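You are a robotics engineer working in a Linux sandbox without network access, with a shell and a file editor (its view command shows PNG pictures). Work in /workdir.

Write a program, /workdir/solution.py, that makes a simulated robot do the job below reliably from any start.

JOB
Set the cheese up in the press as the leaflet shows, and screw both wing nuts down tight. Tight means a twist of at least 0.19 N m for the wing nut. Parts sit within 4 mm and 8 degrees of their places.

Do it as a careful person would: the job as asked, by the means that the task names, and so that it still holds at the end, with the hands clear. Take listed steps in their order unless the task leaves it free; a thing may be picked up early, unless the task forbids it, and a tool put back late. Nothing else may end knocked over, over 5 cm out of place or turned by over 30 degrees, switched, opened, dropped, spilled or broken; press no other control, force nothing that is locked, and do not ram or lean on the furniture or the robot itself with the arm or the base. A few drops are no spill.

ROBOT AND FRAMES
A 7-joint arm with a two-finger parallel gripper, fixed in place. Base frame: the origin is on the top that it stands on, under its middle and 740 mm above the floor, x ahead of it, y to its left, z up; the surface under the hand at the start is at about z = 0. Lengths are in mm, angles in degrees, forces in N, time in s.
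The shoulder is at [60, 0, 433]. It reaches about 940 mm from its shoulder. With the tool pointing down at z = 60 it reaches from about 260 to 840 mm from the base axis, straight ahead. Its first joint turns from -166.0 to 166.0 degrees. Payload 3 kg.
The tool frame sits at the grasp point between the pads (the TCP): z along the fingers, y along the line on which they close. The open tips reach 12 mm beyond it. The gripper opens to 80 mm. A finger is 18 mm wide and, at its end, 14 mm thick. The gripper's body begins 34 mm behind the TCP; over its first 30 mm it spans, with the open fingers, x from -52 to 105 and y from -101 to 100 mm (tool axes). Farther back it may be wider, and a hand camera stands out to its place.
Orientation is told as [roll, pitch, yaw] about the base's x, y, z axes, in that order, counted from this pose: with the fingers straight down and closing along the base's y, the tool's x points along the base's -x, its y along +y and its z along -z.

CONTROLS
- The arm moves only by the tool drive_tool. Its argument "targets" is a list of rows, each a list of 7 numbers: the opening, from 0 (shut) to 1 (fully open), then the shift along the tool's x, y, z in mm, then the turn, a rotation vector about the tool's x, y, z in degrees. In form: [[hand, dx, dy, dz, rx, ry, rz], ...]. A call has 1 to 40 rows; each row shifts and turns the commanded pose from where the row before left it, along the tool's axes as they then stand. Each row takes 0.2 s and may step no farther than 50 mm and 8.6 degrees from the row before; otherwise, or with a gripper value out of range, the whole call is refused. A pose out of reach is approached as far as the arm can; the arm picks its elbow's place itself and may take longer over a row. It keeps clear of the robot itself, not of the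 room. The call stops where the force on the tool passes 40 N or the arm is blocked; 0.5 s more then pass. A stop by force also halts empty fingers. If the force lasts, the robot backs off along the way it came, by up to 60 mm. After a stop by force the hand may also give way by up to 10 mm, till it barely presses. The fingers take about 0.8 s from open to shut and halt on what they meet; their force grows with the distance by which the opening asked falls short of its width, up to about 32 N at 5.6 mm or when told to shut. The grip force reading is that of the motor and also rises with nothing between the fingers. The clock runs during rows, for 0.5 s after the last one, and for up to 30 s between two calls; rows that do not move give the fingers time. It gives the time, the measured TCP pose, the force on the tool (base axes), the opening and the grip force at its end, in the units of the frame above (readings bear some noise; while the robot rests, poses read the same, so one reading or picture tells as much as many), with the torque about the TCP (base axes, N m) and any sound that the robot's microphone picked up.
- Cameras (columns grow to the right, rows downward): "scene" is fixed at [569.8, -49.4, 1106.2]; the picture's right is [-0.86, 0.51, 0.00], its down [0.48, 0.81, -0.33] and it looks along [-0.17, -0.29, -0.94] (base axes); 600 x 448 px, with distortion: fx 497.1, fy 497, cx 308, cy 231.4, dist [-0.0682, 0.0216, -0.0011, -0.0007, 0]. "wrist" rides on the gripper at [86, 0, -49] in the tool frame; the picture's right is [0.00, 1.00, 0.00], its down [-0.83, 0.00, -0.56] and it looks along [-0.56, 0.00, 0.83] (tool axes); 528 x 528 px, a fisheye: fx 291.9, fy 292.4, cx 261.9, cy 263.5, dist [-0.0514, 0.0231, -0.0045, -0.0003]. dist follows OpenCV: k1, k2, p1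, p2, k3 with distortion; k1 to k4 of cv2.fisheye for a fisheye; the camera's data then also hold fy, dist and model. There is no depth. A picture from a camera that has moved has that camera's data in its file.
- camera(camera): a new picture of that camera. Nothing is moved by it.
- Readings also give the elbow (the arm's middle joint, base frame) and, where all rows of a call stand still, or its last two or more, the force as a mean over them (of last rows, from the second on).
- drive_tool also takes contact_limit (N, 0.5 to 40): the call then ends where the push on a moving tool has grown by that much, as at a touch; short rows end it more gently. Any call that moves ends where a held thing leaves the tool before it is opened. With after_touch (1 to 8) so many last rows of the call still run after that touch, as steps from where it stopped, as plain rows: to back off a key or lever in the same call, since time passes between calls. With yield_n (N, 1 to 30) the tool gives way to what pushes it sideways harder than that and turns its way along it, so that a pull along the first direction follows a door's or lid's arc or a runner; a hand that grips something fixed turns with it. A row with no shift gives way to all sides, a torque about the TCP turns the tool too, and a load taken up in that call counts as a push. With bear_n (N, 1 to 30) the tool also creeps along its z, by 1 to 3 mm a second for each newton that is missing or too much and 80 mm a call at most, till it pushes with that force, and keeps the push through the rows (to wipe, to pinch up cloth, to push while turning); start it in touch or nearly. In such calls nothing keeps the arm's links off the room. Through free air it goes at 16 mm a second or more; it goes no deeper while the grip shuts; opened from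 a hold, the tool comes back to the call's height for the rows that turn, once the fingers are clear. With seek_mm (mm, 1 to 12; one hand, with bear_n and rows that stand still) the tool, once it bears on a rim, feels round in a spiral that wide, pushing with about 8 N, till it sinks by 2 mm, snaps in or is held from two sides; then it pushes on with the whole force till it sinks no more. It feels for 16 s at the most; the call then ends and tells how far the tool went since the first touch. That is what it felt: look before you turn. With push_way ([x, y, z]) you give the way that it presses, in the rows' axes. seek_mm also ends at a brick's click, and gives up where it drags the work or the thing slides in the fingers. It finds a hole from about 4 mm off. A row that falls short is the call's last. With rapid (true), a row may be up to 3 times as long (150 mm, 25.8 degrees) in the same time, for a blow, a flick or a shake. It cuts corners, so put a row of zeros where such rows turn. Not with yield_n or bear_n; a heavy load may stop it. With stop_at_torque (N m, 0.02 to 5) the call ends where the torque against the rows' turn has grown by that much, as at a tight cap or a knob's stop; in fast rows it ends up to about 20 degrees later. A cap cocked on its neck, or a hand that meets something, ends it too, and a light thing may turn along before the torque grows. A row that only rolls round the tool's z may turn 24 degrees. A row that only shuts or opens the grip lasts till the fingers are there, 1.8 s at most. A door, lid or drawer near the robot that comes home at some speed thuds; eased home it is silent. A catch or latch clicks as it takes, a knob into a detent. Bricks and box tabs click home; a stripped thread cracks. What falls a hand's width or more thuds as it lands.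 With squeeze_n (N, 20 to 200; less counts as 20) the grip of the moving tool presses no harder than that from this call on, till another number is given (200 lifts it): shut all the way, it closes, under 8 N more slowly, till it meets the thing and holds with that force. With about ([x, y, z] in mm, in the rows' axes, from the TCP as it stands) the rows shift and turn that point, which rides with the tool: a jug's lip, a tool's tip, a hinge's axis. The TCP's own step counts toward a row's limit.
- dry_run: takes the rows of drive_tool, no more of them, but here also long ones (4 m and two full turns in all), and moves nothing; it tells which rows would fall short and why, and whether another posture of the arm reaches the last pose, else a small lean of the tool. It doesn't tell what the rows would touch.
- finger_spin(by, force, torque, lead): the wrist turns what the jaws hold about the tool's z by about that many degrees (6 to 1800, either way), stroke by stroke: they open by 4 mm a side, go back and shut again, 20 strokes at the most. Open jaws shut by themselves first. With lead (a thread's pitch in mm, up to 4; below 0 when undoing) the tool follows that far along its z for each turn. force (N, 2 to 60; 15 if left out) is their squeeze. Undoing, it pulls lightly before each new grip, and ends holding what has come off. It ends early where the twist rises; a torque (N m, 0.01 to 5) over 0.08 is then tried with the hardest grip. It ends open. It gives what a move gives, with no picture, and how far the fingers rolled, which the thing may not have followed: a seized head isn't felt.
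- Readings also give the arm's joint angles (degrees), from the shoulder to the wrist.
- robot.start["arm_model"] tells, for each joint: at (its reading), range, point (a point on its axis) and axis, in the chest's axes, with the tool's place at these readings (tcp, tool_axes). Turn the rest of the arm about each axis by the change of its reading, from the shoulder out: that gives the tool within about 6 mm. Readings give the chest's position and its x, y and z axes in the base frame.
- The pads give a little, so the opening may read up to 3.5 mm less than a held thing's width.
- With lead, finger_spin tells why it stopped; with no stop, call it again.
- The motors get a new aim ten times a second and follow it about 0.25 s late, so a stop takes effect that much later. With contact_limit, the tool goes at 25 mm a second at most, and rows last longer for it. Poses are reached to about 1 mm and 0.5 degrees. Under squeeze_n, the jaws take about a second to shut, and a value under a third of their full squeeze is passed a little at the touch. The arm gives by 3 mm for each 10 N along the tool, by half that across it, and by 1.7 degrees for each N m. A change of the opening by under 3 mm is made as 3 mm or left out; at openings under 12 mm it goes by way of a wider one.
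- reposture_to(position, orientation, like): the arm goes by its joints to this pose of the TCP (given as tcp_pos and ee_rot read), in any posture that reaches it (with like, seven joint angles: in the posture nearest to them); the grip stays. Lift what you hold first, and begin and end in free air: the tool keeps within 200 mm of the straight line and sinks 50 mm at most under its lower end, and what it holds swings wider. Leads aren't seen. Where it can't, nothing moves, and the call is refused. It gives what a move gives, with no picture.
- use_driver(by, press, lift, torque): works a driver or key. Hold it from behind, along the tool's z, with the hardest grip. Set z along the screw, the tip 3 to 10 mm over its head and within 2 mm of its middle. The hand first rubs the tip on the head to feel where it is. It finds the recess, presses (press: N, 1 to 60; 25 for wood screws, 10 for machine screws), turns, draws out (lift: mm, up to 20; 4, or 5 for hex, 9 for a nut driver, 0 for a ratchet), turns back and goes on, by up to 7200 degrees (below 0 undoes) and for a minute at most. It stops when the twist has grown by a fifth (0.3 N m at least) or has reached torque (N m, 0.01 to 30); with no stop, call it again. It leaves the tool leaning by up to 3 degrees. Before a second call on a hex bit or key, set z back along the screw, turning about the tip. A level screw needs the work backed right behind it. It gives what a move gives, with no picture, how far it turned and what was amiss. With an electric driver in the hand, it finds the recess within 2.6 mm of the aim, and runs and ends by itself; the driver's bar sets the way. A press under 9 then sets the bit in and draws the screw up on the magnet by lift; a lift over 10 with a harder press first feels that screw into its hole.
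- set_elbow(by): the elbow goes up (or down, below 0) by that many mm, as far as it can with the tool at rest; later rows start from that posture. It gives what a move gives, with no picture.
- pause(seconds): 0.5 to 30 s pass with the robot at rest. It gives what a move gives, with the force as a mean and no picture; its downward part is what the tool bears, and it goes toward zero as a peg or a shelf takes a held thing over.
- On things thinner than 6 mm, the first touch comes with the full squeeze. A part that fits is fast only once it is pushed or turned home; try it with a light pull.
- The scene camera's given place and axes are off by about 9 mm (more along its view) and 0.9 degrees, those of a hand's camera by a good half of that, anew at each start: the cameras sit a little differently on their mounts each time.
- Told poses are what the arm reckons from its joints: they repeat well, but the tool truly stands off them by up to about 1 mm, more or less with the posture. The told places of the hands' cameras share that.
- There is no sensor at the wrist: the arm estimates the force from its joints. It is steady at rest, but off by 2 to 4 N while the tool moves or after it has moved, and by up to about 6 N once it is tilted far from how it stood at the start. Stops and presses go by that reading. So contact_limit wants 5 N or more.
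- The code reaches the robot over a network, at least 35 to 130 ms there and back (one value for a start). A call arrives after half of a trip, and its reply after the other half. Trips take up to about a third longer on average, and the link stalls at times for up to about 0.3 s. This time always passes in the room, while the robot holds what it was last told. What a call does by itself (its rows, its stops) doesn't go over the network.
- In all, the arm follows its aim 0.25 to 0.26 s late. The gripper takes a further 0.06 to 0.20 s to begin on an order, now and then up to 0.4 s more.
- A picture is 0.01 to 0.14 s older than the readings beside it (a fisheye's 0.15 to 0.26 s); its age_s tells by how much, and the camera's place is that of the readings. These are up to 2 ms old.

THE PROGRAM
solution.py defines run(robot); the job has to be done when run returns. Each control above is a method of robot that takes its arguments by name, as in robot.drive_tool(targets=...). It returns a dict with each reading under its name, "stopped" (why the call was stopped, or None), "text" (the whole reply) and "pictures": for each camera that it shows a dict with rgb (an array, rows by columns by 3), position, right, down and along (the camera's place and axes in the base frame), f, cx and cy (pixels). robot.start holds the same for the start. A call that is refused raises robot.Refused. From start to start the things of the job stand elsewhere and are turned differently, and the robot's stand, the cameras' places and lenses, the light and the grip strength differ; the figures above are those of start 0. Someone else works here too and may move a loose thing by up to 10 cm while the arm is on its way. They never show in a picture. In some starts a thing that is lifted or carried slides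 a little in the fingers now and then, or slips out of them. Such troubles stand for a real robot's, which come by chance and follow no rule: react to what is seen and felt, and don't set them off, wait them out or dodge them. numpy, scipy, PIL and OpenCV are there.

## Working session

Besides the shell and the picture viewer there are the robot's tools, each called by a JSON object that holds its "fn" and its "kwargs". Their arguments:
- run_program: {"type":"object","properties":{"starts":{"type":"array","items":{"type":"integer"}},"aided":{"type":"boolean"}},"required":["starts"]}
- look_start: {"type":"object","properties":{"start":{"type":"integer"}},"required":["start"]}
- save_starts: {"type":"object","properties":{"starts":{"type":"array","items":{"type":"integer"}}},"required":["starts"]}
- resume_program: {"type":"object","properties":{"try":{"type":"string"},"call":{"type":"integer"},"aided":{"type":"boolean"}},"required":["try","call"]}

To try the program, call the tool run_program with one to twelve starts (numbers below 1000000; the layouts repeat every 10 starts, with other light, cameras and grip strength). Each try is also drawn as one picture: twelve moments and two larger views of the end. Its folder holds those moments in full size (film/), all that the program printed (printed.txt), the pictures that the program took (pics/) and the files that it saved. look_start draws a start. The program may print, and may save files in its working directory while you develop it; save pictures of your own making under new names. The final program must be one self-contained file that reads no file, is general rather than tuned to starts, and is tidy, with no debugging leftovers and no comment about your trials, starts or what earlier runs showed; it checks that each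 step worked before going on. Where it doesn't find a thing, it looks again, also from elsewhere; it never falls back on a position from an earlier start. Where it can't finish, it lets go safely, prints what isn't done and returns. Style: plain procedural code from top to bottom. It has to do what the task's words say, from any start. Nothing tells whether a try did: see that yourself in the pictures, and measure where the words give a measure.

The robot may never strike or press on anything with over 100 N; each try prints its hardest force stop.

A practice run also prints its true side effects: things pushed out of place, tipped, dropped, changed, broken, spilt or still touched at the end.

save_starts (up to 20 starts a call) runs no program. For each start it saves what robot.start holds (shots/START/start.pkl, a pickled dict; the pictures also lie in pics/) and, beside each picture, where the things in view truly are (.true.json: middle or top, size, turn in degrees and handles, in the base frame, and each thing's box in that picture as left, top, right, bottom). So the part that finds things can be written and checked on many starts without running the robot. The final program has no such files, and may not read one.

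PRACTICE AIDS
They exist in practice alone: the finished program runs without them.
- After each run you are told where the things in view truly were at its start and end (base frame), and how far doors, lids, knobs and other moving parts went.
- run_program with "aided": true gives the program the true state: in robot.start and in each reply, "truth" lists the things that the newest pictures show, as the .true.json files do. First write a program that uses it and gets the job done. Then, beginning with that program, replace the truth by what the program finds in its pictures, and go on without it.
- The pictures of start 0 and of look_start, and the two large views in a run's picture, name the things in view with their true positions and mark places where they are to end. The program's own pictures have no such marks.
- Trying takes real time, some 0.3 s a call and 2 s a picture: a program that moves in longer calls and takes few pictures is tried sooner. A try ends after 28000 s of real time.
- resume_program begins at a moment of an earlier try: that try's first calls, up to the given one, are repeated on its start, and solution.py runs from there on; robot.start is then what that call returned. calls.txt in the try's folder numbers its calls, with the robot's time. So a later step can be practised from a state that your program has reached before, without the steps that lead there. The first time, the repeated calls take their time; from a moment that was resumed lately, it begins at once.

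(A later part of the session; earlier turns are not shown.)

View /workdir/v/a.png

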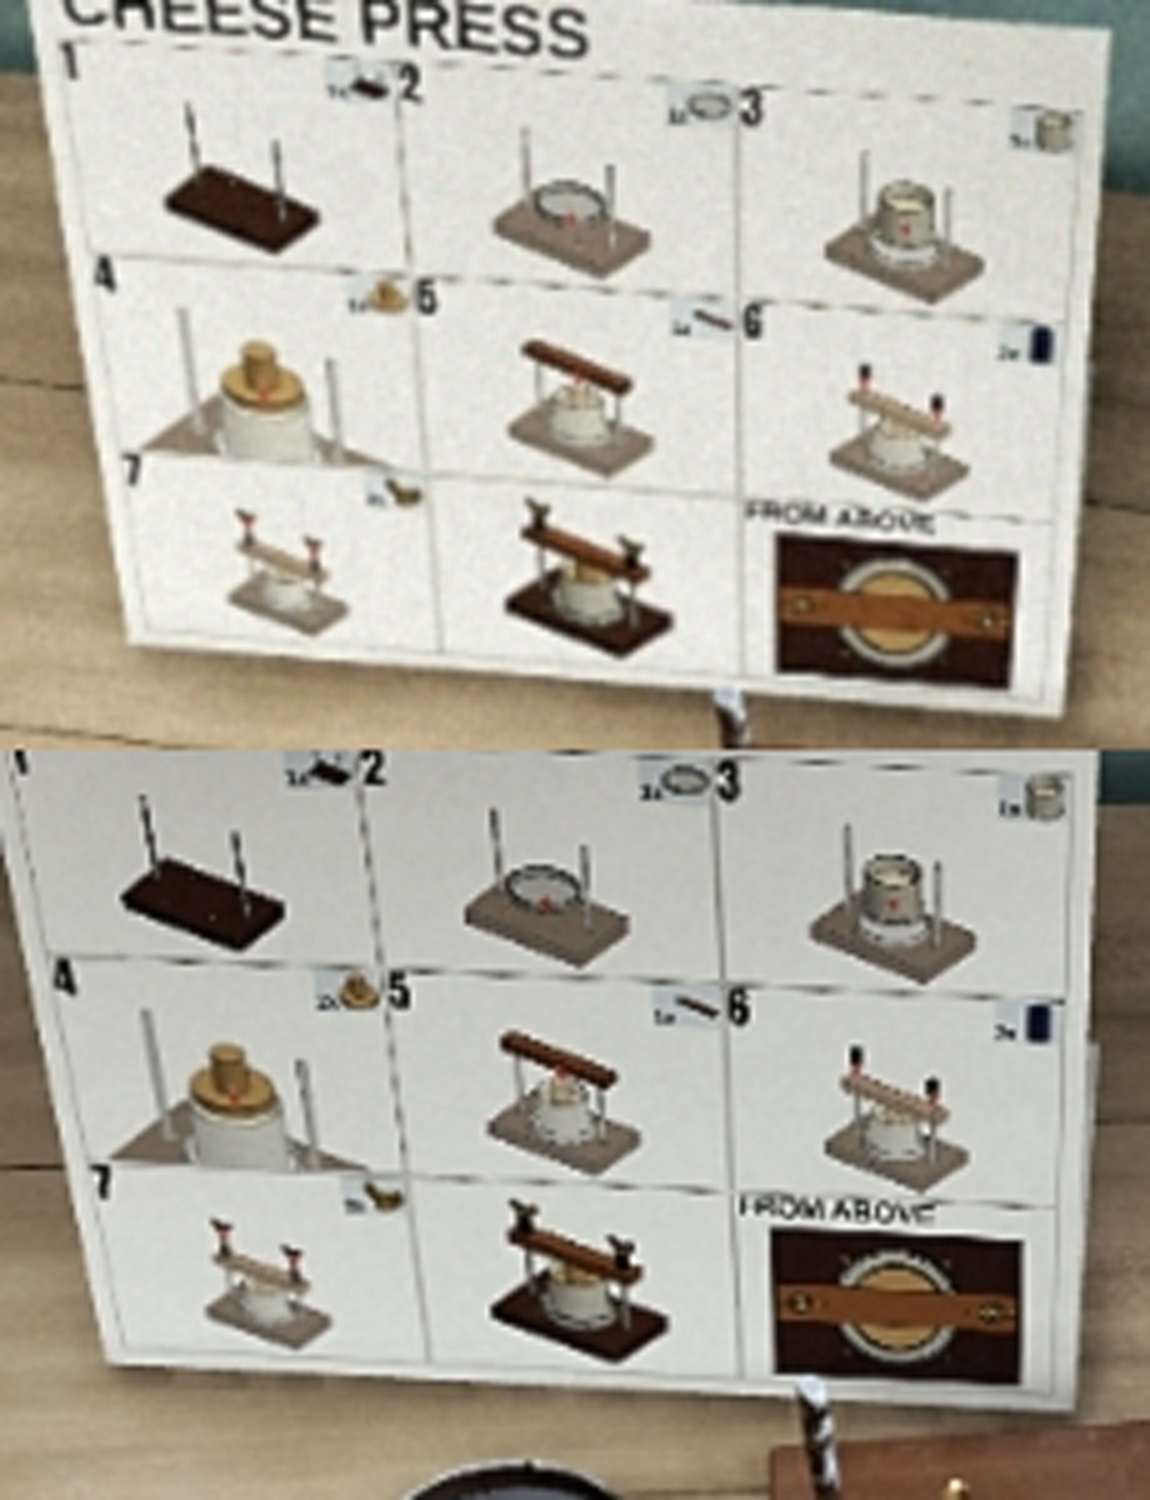

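```bash
mkdir -p /workdir/dev; cd /workdir/dev; cat > base.py <<'EOF'
import pickle, time
import cv2
import numpy as np
from scipy.spatial.transform import Rotation as Rot

DOWN = np.diag([-1.0, 1.0, -1.0])
S = {}
LOG = []

def rot(yaw, pitch=0.0, roll=0.0):
    return Rot.from_euler('xyz', [roll, pitch, yaw], degrees=True).as_matrix() @ DOWN

def note(r):
    S['r'] = r
    S['p'] = np.array(r['tcp_pos'], float)
    e = r['ee_rot']
    S['R'] = rot(e[2], e[1], e[0])
    return r

def rows_to(p0, R0, p, R, hand, step=45.0, turn=8.0):
    rv = Rot.from_matrix(R0.T @ R).as_rotvec()
    n = int(max(1, np.ceil(np.linalg.norm(p - p0) / step), np.ceil(np.degrees(np.linalg.norm(rv)) / turn)))
    rows = []
    for i in range(n):
        Ri = R0 @ Rot.from_rotvec(rv * i / n).as_matrix()
        rows.append([hand] + list(Ri.T @ (p - p0) / n) + list(np.degrees(rv) / n))
    return [[float(x) for x in r] for r in rows]

def go(p, R=None, hand=None, step=45.0, turn=8.0, **kw):
    robot = S['robot']
    if hand is not None: S['hand'] = hand
    R = S['R'] if R is None else R
    rows = rows_to(S['p'], S['R'], np.array(p, float), R, S['hand'], step, turn)
    for i in range(0, len(rows), 40):
        r = note(robot.drive_tool(targets=rows[i:i + 40], **kw))
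        if r['stopped']:
            print('stopped', r['stopped'])
            break
    return r

def snap(tag, cam='wrist'):
    r = S['robot'].camera(camera=cam)
    pic = r['pictures'][cam]
    LOG.append(dict(tag=tag, pic=dict(pic), p=S['p'].copy(), R=S['R'].copy(), truth=r.get('truth'), reading={k: v for k, v in S['r'].items() if k not in ('pictures',)}))
    return r

def begin(robot):
    S['robot'] = robot
    S['hand'] = 1.0
    LOG.clear()
    note(robot.start)

def save():
    pickle.dump(LOG, open('log.pkl', 'wb'))

def truth_of(r):
    T = {}
    t = r['truth']
    if isinstance(t, dict):
        t = t.get('things', t)
    return t
EOF
cat > e1.py <<'EOF'

def run(robot):
    begin(robot)
    print(robot.start['truth'])
    import os; print(os.getcwd(), os.listdir('.'))
    t0=time.time()
    r = go(S['p'] + [0, 0, 30])
    print(time.time()-t0, r.keys(), r['text'], list(r['pictures'].keys()))
    t0=time.time()
    r = snap('a'); print(time.time()-t0, r.keys(), r['text'])
    def view(tag, xy, z, yaw, back=0):
        d = np.array([np.cos(np.radians(yaw)), np.sin(np.radians(yaw))])
        q = np.array(xy) - back * d
        go([S['p'][0], S['p'][1], 330])
        go([q[0], q[1], 330], rot(yaw))
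        r = go([q[0], q[1], z], rot(yaw))
        print(tag, q, z, r['tcp_pos'], r['ee_rot'], r['joint angles'], r['contact_force'], r['t'])
        snap(tag)
    view('press', [541, -59], 270, 0)
    view('press2', [541, -59], 270, 90)
    view('press3', [541, -59], 130, 45)
    view('pan', [761, -46], 110, 0)
    view('mould', [714, 143], 140, 0)
    view('foll', [800, -30], 110, 0)
    for lean in (0, 5, 10, 15, 20, 25, 30):
        for rr in (880, 917, 950):
            rows = rows_to(S['p'], S['R'], np.array([rr, 0, 45.]), rot(0, -lean), 1.0, 1000, 100)
            print(lean, rr, robot.dry_run(targets=rows)['text'])
    view('peg', [341, 50], 90, 0)
    view('peg2', [341, 50], 90, 90)
    view('bar', [290, -176], 90, -10)
    save()
EOF
cat base.py e1.py > ../solution.py
```

```text
(no output)
```

{"fn": "run_program", "kwargs": {"starts": [9], "aided": true}}

```text
start 9: the program ran to its end; ended at 51 s after 59 calls; force stops 0; side effects: none; picture: runs/003_start9/film.png
truly, at the start (base frame, mm): press base middle [541.0, -59.0, 110.0], turned -178.0 degrees; whey pan middle [761.0, -46.0, 10.0], turned 177.0 degrees; cheese mould middle [714.0, 143.0, 43.0], turned 172.0 degrees; wooden follower middle [908.0, -30.0, 30.0], turned 170.0 degrees; press bar middle [228.0, -166.0, 12.0], turned 170.0 degrees; press spring middle [341.0, 23.0, 28.0], turned -170.0 degrees; press spring middle [262.0, 9.0, 28.0], turned -170.0 degrees; wing nut middle [335.0, 88.0, 24.0], turned -170.0 degrees; wing nut middle [246.0, 72.0, 24.0], turned -170.0 degrees; leaflet middle [745.0, -271.0, 133.0], turned -177.0 degrees; peg board middle [296.0, 46.0, 10.0], turned -170.0 degrees; small farm cheese middle [150.0, -360.0, 22.0], turned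 180.0 degrees
truly, at the end (base frame, mm): press base middle [541.0, -59.0, 110.0], turned -178.0 degrees; whey pan middle [761.0, -46.0, 10.0], turned 177.0 degrees; cheese mould middle [714.0, 143.0, 43.0], turned 172.0 degrees; wooden follower middle [908.0, -30.0, 30.0], turned 170.0 degrees; press bar middle [228.0, -166.0, 12.0], turned 170.0 degrees; press spring middle [341.0, 23.0, 28.0], turned -170.0 degrees; press spring middle [262.0, 9.0, 28.0], turned -170.0 degrees; wing nut middle [335.0, 88.0, 24.0], turned -170.0 degrees; wing nut middle [246.0, 72.0, 24.0], turned -170.0 degrees; peg board middle [296.0, 46.0, 10.0], turned -170.0 degrees; small farm cheese middle [150.0, -360.0, 22.0], turned 180.0 degrees; small farm cheese middle [20.0, -330.0, 22.0], turned 180.0 degrees
ow 1: the arm is stretched; short by 25.0 mm and 1.0 degrees; no clear posture reaches the last pose from here)
5 917 would fall short: row 1 (row 1: the arm is stretched; short by 66.0 mm and 3.0 degrees; no clear posture reaches the last pose from here)
5 950 would fall short: row 1 (row 1: the arm is stretched; short by 100.0 mm and 3.0 degrees; no clear posture reaches the last pose from here)
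10 880 would fall short: row 1 (row 1: the arm is stretched; short by 8.0 mm and 1.0 degrees; no clear posture reaches the last pose from here)
10 917 would fall short: row 1 (row 1: the arm is stretched; short by 56.0 mm and 4.0 degrees; no clear posture reaches the last pose from here)
10 950 would fall short: row 1 (row 1: the arm is stretched; short by 92.0 mm and 5.0 degrees; no clear posture reaches the last pose from here)
15 880 every row is in reach
15 917 would fall short: row 1 (row 1: the arm is stretched; short by 42.0 mm and 4.0 degrees; no clear posture reaches the last pose from here)
15 950 would fall short: row 1 (row 1: the arm is stretched; short by 82.0 mm and 8.0 degrees; no clear posture reaches the last pose from here)
20 880 every row is in reach
20 917 would fall short: row 1 (row 1: the arm is stretched; short by 28.0 mm and 4.0 degrees; no clear posture reaches the last pose from here)
20 950 would fall short: row 1 (row 1: the arm is stretched; short by 71.0 mm and 9.0 degrees; no clear posture reaches the last pose from here)
25 880 every row is in reach
25 917 would fall short: row 1 (row 1: the arm is stretched; short by 14.0 mm and 2.0 degrees; no clear posture reaches the last pose from here)
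25 950 would fall short: row 1 (row 1: the arm is stretched; short by 60.0 mm and 9.0 degrees; no clear posture reaches the last pose from here)
30 880 every row is in reach
30 917 would fall short: row 1 (row 1: the arm is stretched; short by 5.0 mm and 1.0 degrees; no clear posture reaches the last pose from here)
30 950 would fall short: row 1 (row 1: the arm is stretched; short by 48.0 mm and 9.0 degrees; no clear posture reaches the last pose from here)
peg [341.  50.] 90 [340.8, 50.0, 167.1] [-0.1, 0.1, -0.2] [-79.8, -3.4, 99.3, 173.8, 29.5, 6.6, -9.6] [-2.4, -1.2, 2.4] 36.1
peg2 [341.  50.] 90 [341.5, 49.6, 90.1] [0.1, -0.1, 89.7] [-66.1, -75.1, 118.3, 161.2, 112.4, 67.1, -137.8] [-4.1, -0.7, 2.0] 44.3
bar [ 290. -176.] 90 [289.4, -176.1, 89.7] [-0.2, 0.1, -9.6] [-114.5, -74.3, 118.3, 160.5, 111.7, 65.8, -86.1] [-2.8, -1.1, 1.9] 51.0
```

```bash
cd /workdir/runs/003_start9; ls -R . | head -60; cut -c1-400 printed.txt | head -70; head -20 calls.txt | cut -c1-250
```

```text
.:
calls.txt
film
film.png
log.pkl
pics
printed.txt
solution.py

./film:
00_0s.png
01_5s.png
02_12s.png
03_12s.png
04_18s.png
05_25s.png
06_30s.png
07_36s.png
08_43s.png
09_43s.png
10_49s.png
11_51s.png

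./pics:
000_scene.json
000_scene.png
000_wrist.json
000_wrist.png
002_wrist.json
002_wrist.png
006_wrist.json
006_wrist.png
011_wrist.json
011_wrist.png
016_wrist.json
016_wrist.png
021_wrist.json
021_wrist.png
025_wrist.json
025_wrist.png
030_wrist.json
030_wrist.png
057_wrist.json
057_wrist.png
062_wrist.json
062_wrist.png
067_wrist.json
067_wrist.png
[{'name': 'press base', 'centre': [541.0, -59.0, 110.0], 'size': [260.0, 170.0, 220.0], 'yaw': -178.0, 'tilt': 0, 'foot_top_z': [0.0, 220.0]}, {'name': 'whey pan', 'centre': [761.0, -46.0, 10.0], 'size': [136.0, 136.0, 20.0], 'yaw': 177.0, 'tilt': 0, 'foot_top_z': [0.0, 20.0]}, {'name': 'cheese mould', 'centre': [714.0, 143.0, 43.0], 'size': [120.0, 120.0, 85.0], 'yaw': 172.0, 'tilt': 0, 'foot_top
/workdir/runs/003_start9 ['.link', 'solution.py', 'printed.txt', 'pics']
0.5717322826385498 dict_keys(['stopped', 'text', 't', 'tcp_pos', 'ee_rot', 'contact_force', 'torque', 'finger_gap', 'grip_force', 'joint angles', 'elbow', "joints allow a turn about the tool's z of", 'chest position', 'chest axes', 'truth', 'pictures']) t: 0.8
tcp_pos: [422.6, -208.2, 347.3]
ee_rot: [0.0, 0.0, 0.0]
contact_force: [-2.7, -0.8, -0.4]
torque: [0.15, -0.31, -0.01]
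finger_gap: 80.0
grip_force: 0.0
joint angles: [-28.3, -15.5, -1.6, 149.1, -0.6, 46.3, -29.5]
elbow: [55.0, 0.0, 759.9]
joints allow a turn about the tool's z of: [190.0, -220.0]
chest position: [0.1, 0.1, 433.1]
chest axes: [[1.0, 0.0, 0.0], [0.0, 1.0, 0.0], [0.0, 0.0, 1.0]] []
1.8959629535675049 dict_keys(['stopped', 'text', 'taken', 'truth', 'pictures']) taken
press [541. -59.] 270 [540.8, -58.8, 270.4] [0.0, 0.0, 0.0] [-17.5, 4.4, 10.4, 140.1, -1.4, 35.6, -6.0] [-2.7, 0.2, 0.6] 4.2
press2 [541. -59.] 270 [540.2, -59.6, 270.4] [-0.2, -0.1, 89.5] [-14.2, 4.2, 7.0, 140.4, -0.6, 35.2, -96.2] [-1.5, -1.3, 1.5] 9.1
press3 [541. -59.] 130 [541.1, -59.2, 130.2] [0.0, 0.0, 45.2] [-14.5, 25.7, 6.0, 138.1, -9.2, 16.6, -45.5] [-1.3, -1.4, 2.2] 13.4
pan [761. -46.] 110 [762.3, -46.8, 110.2] [-0.1, 0.0, 0.3] [-7.6, 53.6, 4.5, 85.9, -5.6, 40.7, -0.9] [-3.6, -0.8, 0.1] 18.3
mould [714. 143.] 140 [714.3, 144.2, 140.4] [0.0, 0.0, -0.1] [5.0, 45.1, 8.1, 97.2, -9.3, 38.3, 18.2] [-1.5, -0.1, -1.0] 23.1
foll [800. -30.] 110 [800.9, -29.3, 110.6] [0.0, 0.0, -0.1] [-5.5, 60.5, 4.5, 72.3, -5.3, 47.4, 0.4] [-1.2, -0.1, 0.4] 27.9
0 880 would fall short: row 1 (row 1: the arm is stretched; short by 39.0 mm and 0.0 degrees; no clear posture reaches the last pose from here)
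0 917 would fall short: row 1 (row 1: the arm is stretched; short by 76.0 mm and 0.0 degrees; no clear posture reaches the last pose from here)
0 950 would fall short: row 1 (row 1: the arm is stretched; short by 106.0 mm and 0.0 degrees; no clear posture reaches the last pose from here)
5 880 would fall short: row 1 (row 1: the arm is stretched; short by 25.0 mm and 1.0 degrees; no clear posture reaches the last pose from here)
5 917 would fall short: row 1 (row 1: the arm is stretched; short by 66.0 mm and 3.0 degrees; no clear posture reaches the last pose from here)
5 950 would fall short: row 1 (row 1: the arm is stretched; short by 100.0 mm and 3.0 degrees; no clear posture reaches the last pose from here)
10 880 would fall short: row 1 (row 1: the arm is stretched; short by 8.0 mm and 1.0 degrees; no clear posture reaches the last pose from here)
10 917 would fall short: row 1 (row 1: the arm is stretched; short by 56.0 mm and 4.0 degrees; no clear posture reaches the last pose from here)
10 950 would fall short: row 1 (row 1: the arm is stretched; short by 92.0 mm and 5.0 degrees; no clear posture reaches the last pose from here)
15 880 every row is in reach
15 917 would fall short: row 1 (row 1: the arm is stretched; short by 42.0 mm and 4.0 degrees; no clear posture reaches the last pose from here)
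15 950 would fall short: row 1 (row 1: the arm is stretched; short by 82.0 mm and 8.0 degrees; no clear posture reaches the last pose from here)
20 880 every row is in reach
20 917 would fall short: row 1 (row 1: the arm is stretched; short by 28.0 mm and 4.0 degrees; no clear posture reaches the last pose from here)
20 950 would fall short: row 1 (row 1: the arm is stretched; short by 71.0 mm and 9.0 degrees; no clear posture reaches the last pose from here)
25 880 every row is in reach
25 917 would fall short: row 1 (row 1: the arm is stretched; short by 14.0 mm and 2.0 degrees; no clear posture reaches the last pose from here)
25 950 would fall short: row 1 (row 1: the arm is stretched; short by 60.0 mm and 9.0 degrees; no clear posture reaches the last pose from here)
30 880 every row is in reach
30 917 would fall short: row 1 (row 1: the arm is stretched; short by 5.0 mm and 1.0 degrees; no clear posture reaches the last pose from here)
30 950 would fall short: row 1 (row 1: the arm is stretched; short by 48.0 mm and 9.0 degrees; no clear posture reaches the last pose from here)
peg [341.  50.] 90 [340.8, 50.0, 167.1] [-0.1, 0.1, -0.2] [-79.8, -3.4, 99.3, 173.8, 29.5, 6.6, -9.6] [-2.4, -1.2, 2.4] 36.1
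peg2 [341.  50.] 90 [341.5, 49.6, 90.1] [0.1, -0.1, 89.7] [-66.1, -75.1, 118.3, 161.2, 112.4, 67.1, -137.8] [-4.1, -0.7, 2.0] 44.3
bar [ 290. -176.] 90 [289.4, -176.1, 89.7] [-0.2, 0.1, -9.6] [-114.5, -74.3, 118.3, 160.5, 111.7, 65.8, -86.1] [-2.8, -1.1, 1.9] 51.0
1 0.8 s drive_tool
2 0.8 s camera
3 1.6 s drive_tool
4 3.3 s drive_tool
5 4.2 s drive_tool
6 4.3 s camera
7 5.2 s drive_tool
8 8.2 s drive_tool
9 9.1 s drive_tool
10 9.2 s camera
11 10.1 s drive_tool
12 11.9 s drive_tool
13 13.4 s drive_tool
14 13.5 s camera
15 15.0 s drive_tool
16 16.8 s drive_tool
17 18.3 s drive_tool
18 18.4 s camera
19 19.9 s drive_tool
20 21.5 s drive_tool
```

```bash
cd /workdir; cat > dev/mont.py <<'EOF'
import sys,pickle,cv2,numpy as np
def mont(ims,cols,out,scale=1.0):
    ims=[cv2.resize(i,None,fx=scale,fy=scale,interpolation=cv2.INTER_CUBIC if scale>1 else cv2.INTER_AREA) for i in ims]
    h=max(i.shape[0] for i in ims);w=max(i.shape[1] for i in ims)
    rows=(len(ims)+cols-1)//cols
    a=np.zeros((rows*h,cols*w,3),np.uint8)
    for k,i in enumerate(ims):
        a[k//cols*h:k//cols*h+i.shape[0],k%cols*w:k%cols*w+i.shape[1]]=i
    cv2.imwrite(out,a[...,::-1])
if __name__=='__main__':
    L=pickle.load(open(sys.argv[1]+'/log.pkl','rb'))
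    cols=int(sys.argv[2]);sc=float(sys.argv[3])
    sel=sys.argv[4:]
    ims=[]
    for k,e in enumerate(L):
        if 'pic' not in e: continue
        if sel and e['tag'] not in sel and str(k) not in sel: continue
        i=e['pic']['rgb'].copy()
        cv2.putText(i,f"{k} {e['tag']}",(5,520),0,0.6,(255,0,0),2)
        ims.append(i)
    mont(ims,cols,'/workdir/v/a.png',sc)
EOF
python3 dev/mont.py runs/003_start9 3 1.1 1 2 3 4 5 6 7 8 9
```

```text
(no output)
```

View /workdir/v/a.png

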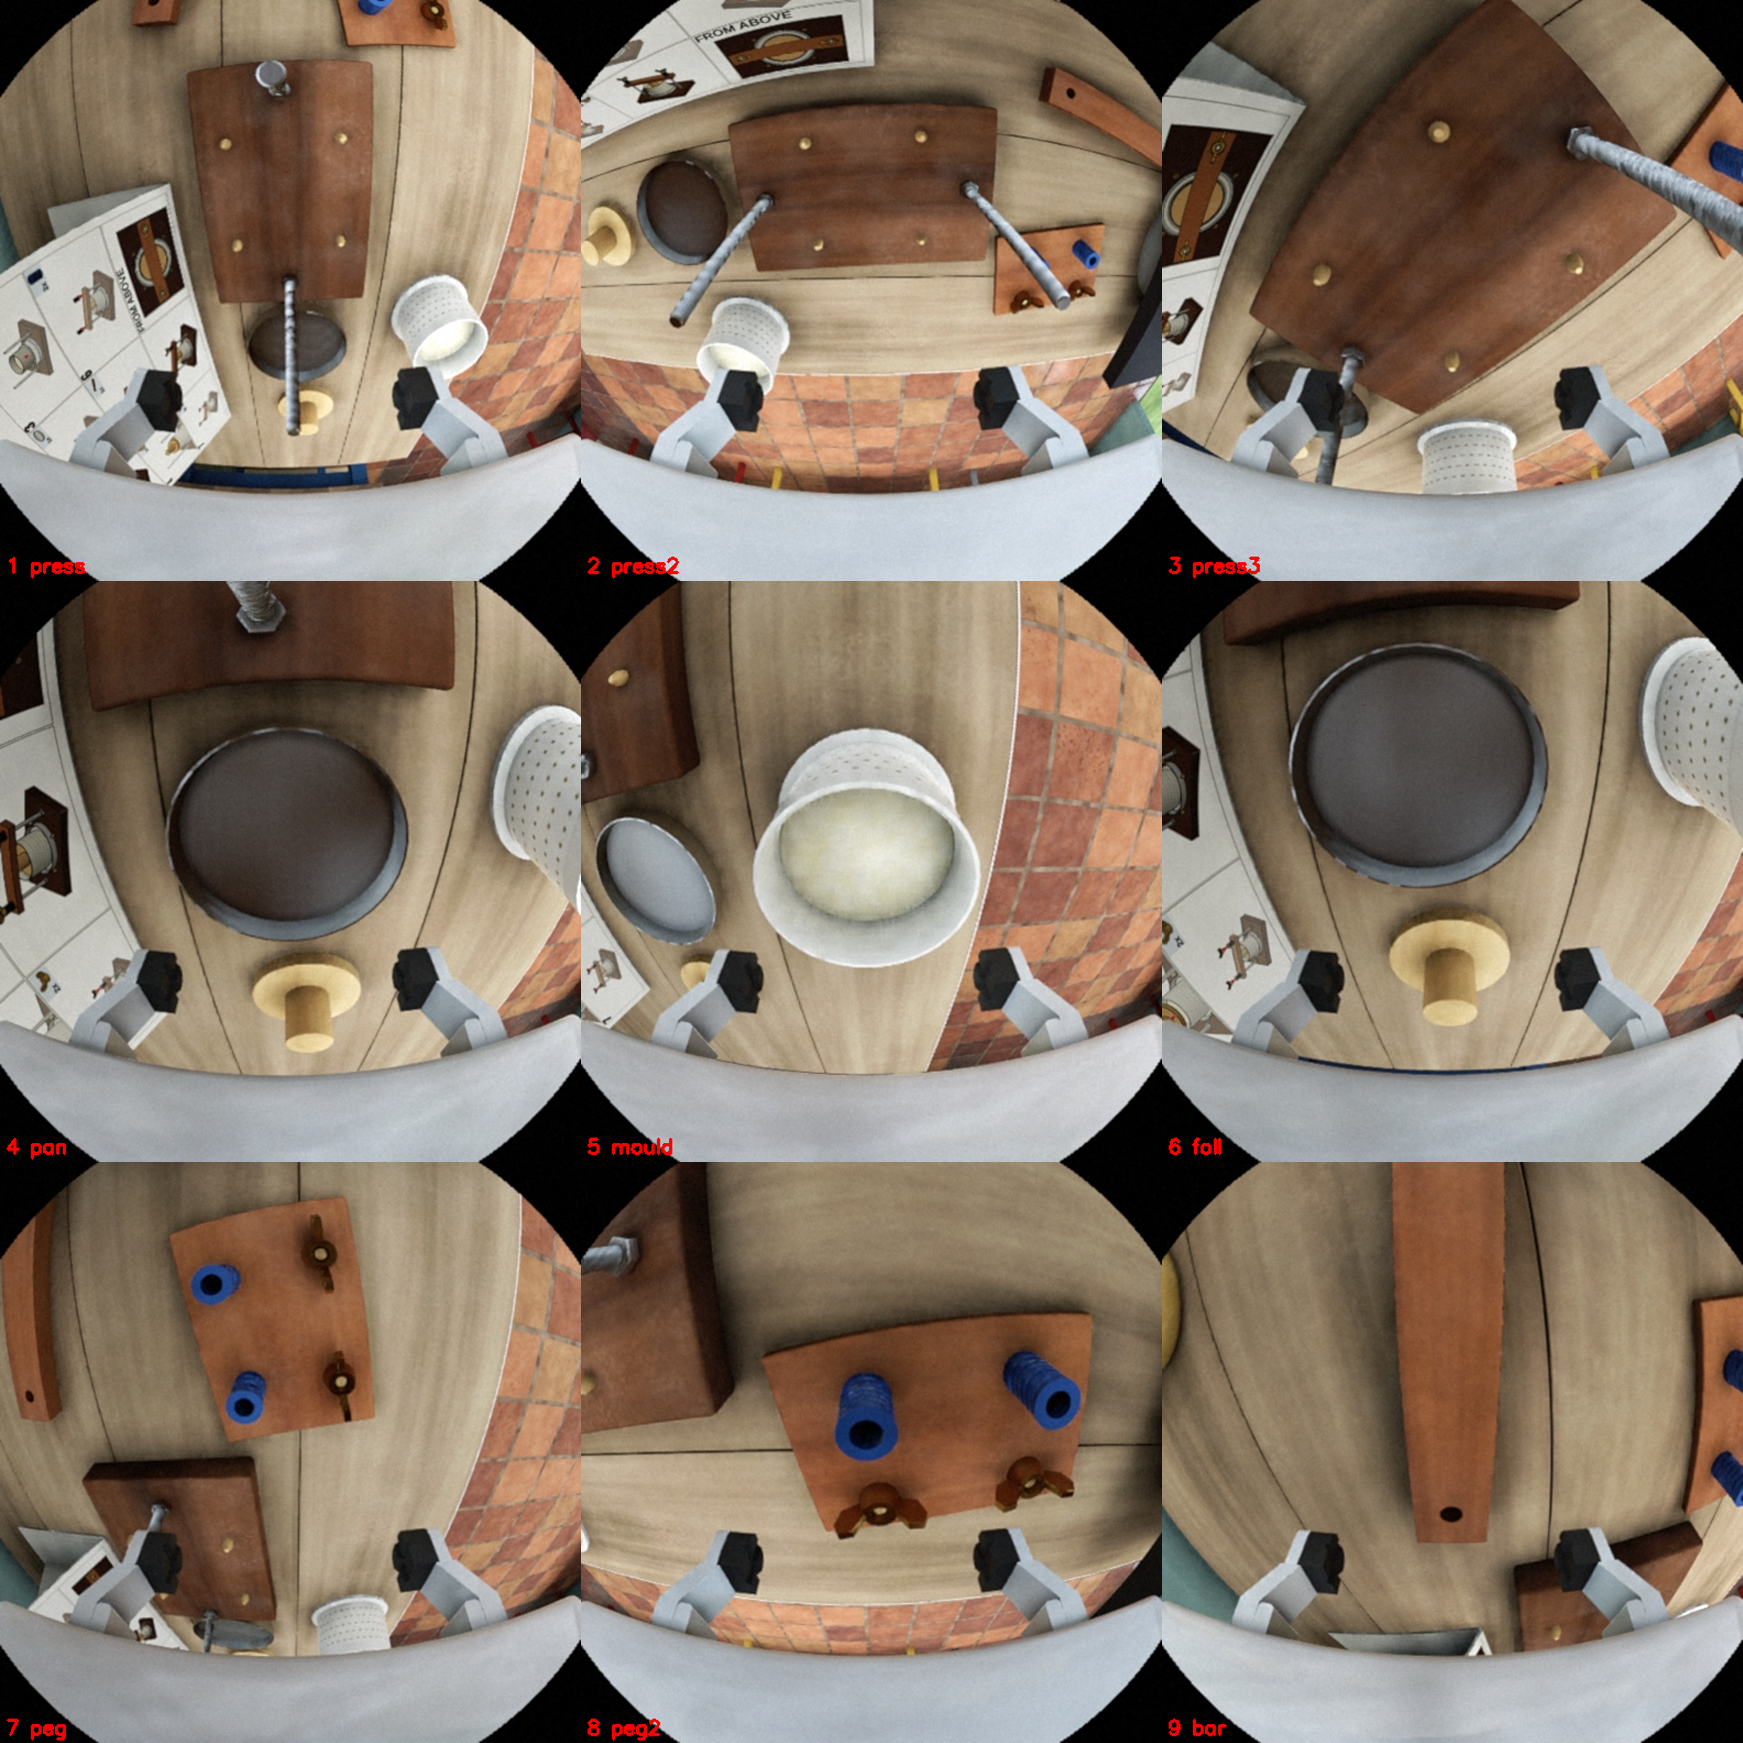

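```bash
cd /workdir/dev; cat > cam.py <<'EOF'
import numpy as np, cv2
def frame(pic):
    return np.array([pic['right'],pic['down'],pic['along']],float).T, np.array(pic['position'],float)
def proj_c(pic,c):
    c=np.asarray(c,float); k=pic['dist']
    if pic['model']=='fisheye':
        r=np.hypot(c[...,0],c[...,1])+1e-12; th=np.arctan2(r,c[...,2]); t2=th*th
        d=th*(1+t2*(k[0]+t2*(k[1]+t2*(k[2]+t2*k[3]))))/r
        x,y=c[...,0]*d,c[...,1]*d
    else:
        a,b=c[...,0]/c[...,2],c[...,1]/c[...,2]; r2=a*a+b*b
        g=1+r2*(k[0]+r2*(k[1]+r2*k[4]))
        x=a*g+2*k[2]*a*b+k[3]*(r2+2*a*a); y=b*g+k[2]*(r2+2*b*b)+2*k[3]*a*b
    return np.stack([pic['f']*x+pic['cx'],pic['fy']*y+pic['cy']],-1)
def proj(pic,P):
    R,t=frame(pic); return proj_c(pic,(np.asarray(P,float)-t)@R)
def ray(pic,uv):
    uv=np.asarray(uv,float).reshape(-1,1,2)
    K=np.array([[pic['f'],0,pic['cx']],[0,pic['fy'],pic['cy']],[0,0,1]])
    if pic['model']=='fisheye': n=cv2.fisheye.undistortPoints(uv,K,np.array(pic['dist']))
    else: n=cv2.undistortPoints(uv,K,np.array(pic['dist']))
    d=np.c_[n.reshape(-1,2),np.ones(len(n))]; R,t=frame(pic); d=d@R.T
    return d/np.linalg.norm(d,axis=1)[:,None]
def on_z(pic,uv,z):
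    d=ray(pic,uv); R,t=frame(pic); return t+d*((z-t[2])/d[:,2])[:,None]
def ortho(pic,c,z,half,res,yaw=0):
    g=np.arange(-half,half,res)+res/2
    X,Y=np.meshgrid(g,-g); a=np.radians(yaw)
    P=np.stack([c[0]+X*np.cos(a)-Y*np.sin(a),c[1]+X*np.sin(a)+Y*np.cos(a),np.full_like(X,z)],-1)
    uv=proj(pic,P).astype(np.float32)
    return cv2.remap(pic['rgb'],uv[...,0],uv[...,1],cv2.INTER_CUBIC)
EOF
python3 -c "
import pickle,numpy as np,cv2
from cam import *
from mont import mont
ims=[]
for i in range(10):
    s=pickle.load(open(f'../shots/{i}/start.pkl','rb'))
    o=ortho(s['pictures']['scene'],[100,0],100,400,2)
    for k in range(-300,500,100):
        cv2.line(o,(int((k+300)/2),0),(int((k+300)/2),400),(0,255,255) if k==0 else (0,128,0),1)
        cv2.line(o,(0,int((400-k)/2)),(400,int((400-k)/2)),(0,255,255) if k==0 else (0,128,0),1)
    ims.append(o)
    print(i,s['chest position'],s['arm_model']['point'][0],s['joint angles'])
mont(ims,4,'../v/a.png')
"
```

```text
0 [0.0, -0.1, 433.0] [60.0, 0.0, 0.0] [-58.2, -3.1, -0.5, 143.1, 0.0, 40.0, -58.7]
1 [0.0, 0.0, 432.9] [60.0, 0.0, 0.0] [-32.8, -20.3, -3.7, 155.1, -1.8, 45.1, -35.0]
2 [0.1, -0.0, 433.1] [60.0, 0.0, 0.0] [-40.5, 1.4, -0.2, 133.1, 0.0, 45.5, -40.7]
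3 [0.0, -0.1, 433.0] [60.0, 0.0, 0.0] [10.2, -17.6, -36.8, 145.9, -13.7, 49.2, -16.4]
4 [0.2, -0.1, 433.0] [60.0, 0.0, 0.0] [-74.3, -13.3, -0.3, 151.8, -0.1, 41.6, -74.5]
5 [0.1, 0.0, 433.0] [60.0, 0.0, 0.0] [-54.2, -5.3, -0.1, 137.5, 0.0, 47.9, -54.3]
6 [0.0, 0.0, 433.0] [60.0, 0.0, 0.0] [0.0, -13.6, -0.2, 148.2, -0.1, 45.4, -0.2]
7 [0.0, -0.0, 433.0] [60.0, 0.0, 0.0] [42.4, -25.0, 2.9, 156.4, 1.7, 48.5, 43.9]
8 [-0.0, -0.0, 432.9] [60.0, 0.0, 0.0] [25.3, -0.8, 1.0, 133.2, 0.0, 47.6, 26.3]
9 [0.1, 0.1, 433.1] [60.0, 0.0, 0.0] [-28.4, -11.8, -1.5, 150.7, -0.5, 41.2, -29.6]
```

View /workdir/v/a.png

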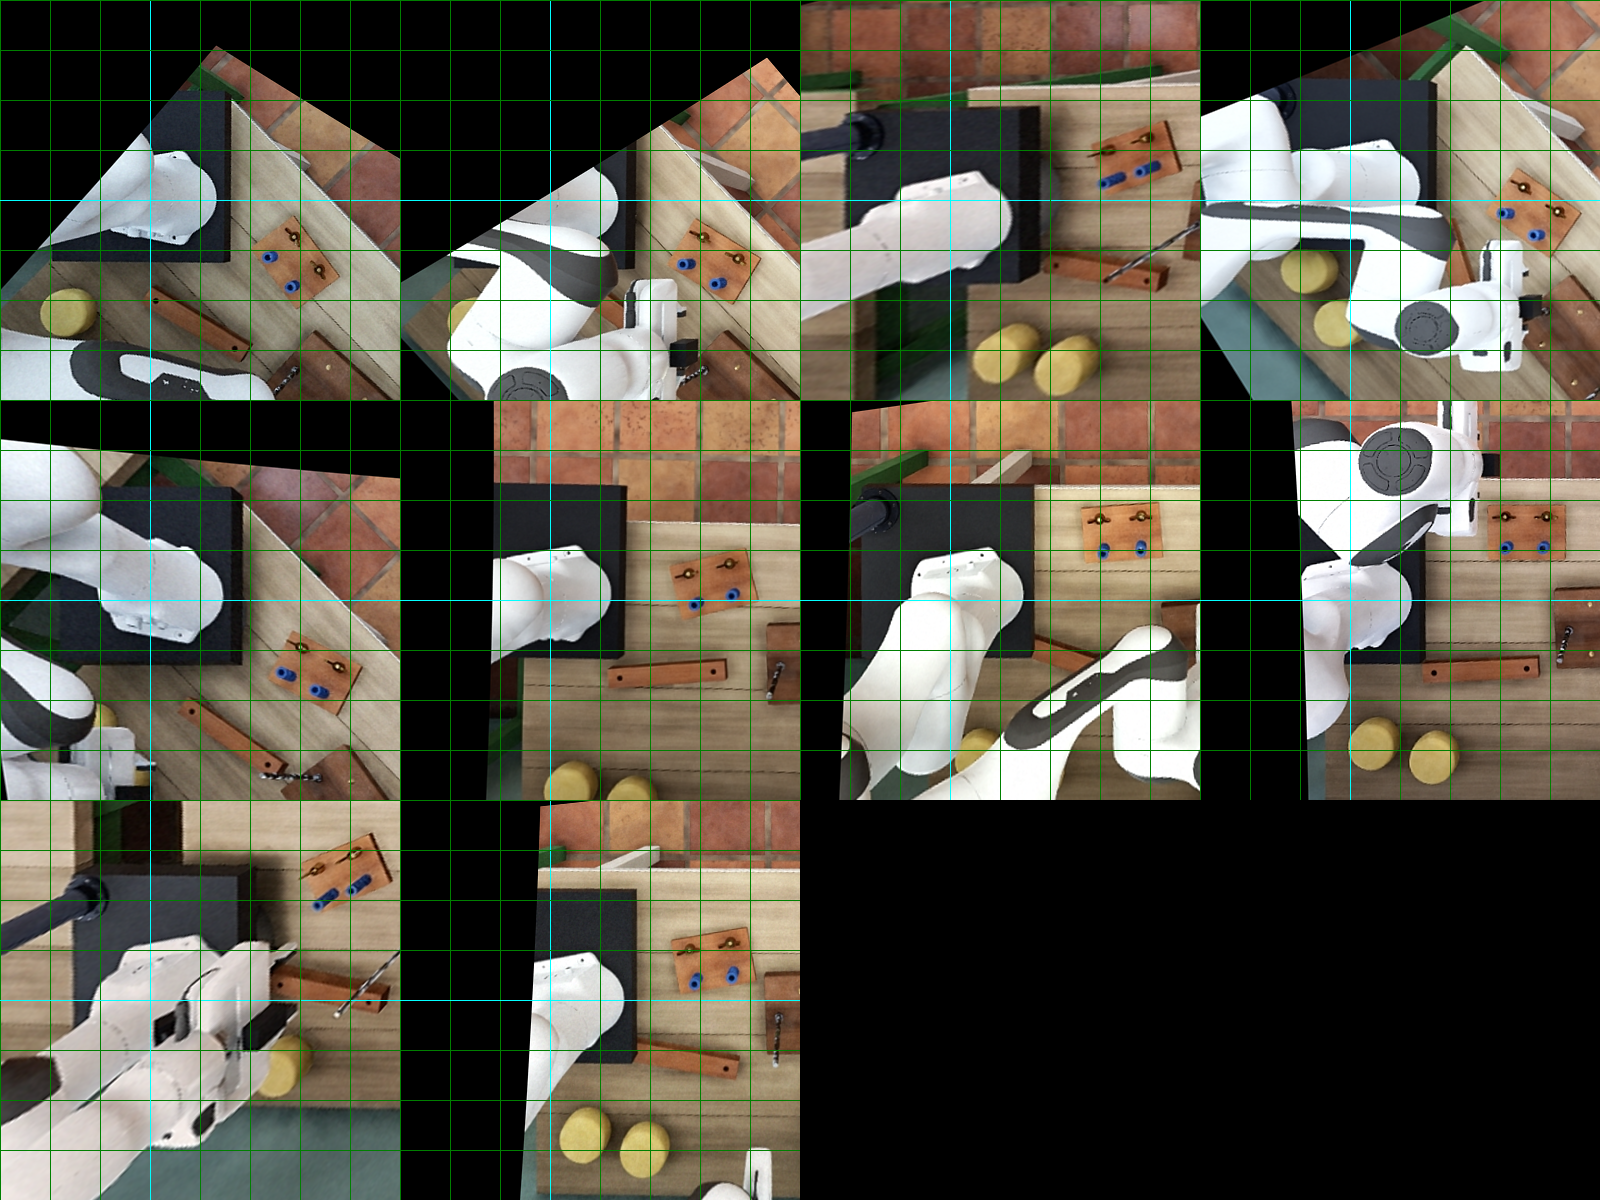

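View /workdir/runs/003_start9/film.png

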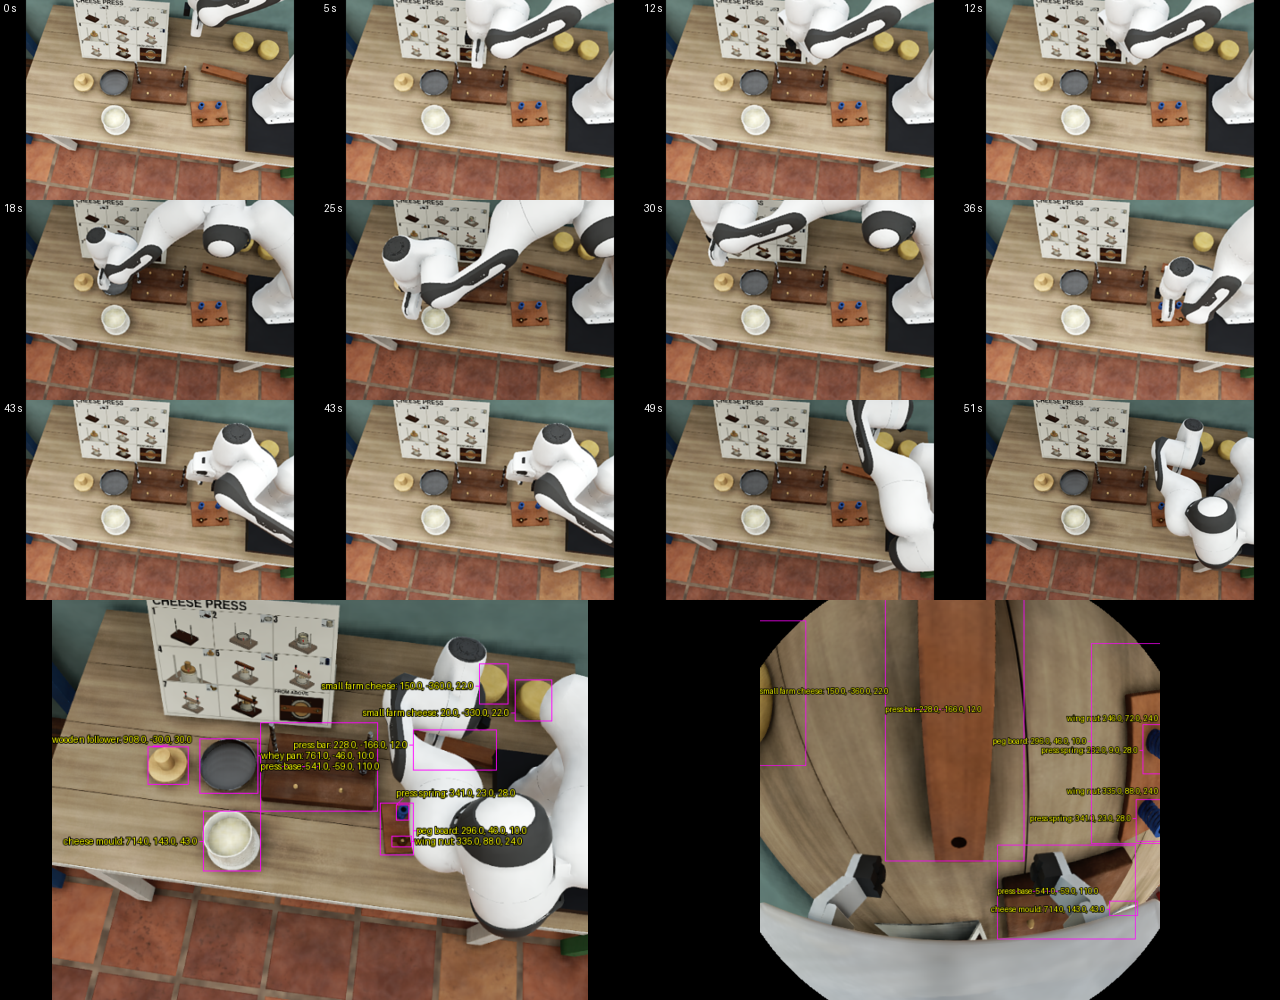

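```bash
cd /workdir/dev; python3 -c "
import pickle,numpy as np,cv2
from cam import *
from mont import mont
L=pickle.load(open('../runs/003_start9/log.pkl','rb'))
def crop(k,x,y,h=50): 
    i=L[k]['pic']['rgb'];i=cv2.copyMakeBorder(i,100,100,100,100,0)
    return i[y-h+100:y+h+100,x-h+100:x+h+100]
mont([crop(8,272,315),crop(8,412,288),crop(8,258,232),crop(7,305,200),crop(1,248,72),crop(3,255,120),crop(3,385,135),crop(2,95,280),crop(2,435,270),crop(6,262,350,60),crop(9,262,320),crop(5,262,175)],4,'../v/a.png',3.6)
"
```

```text
(no output)
```

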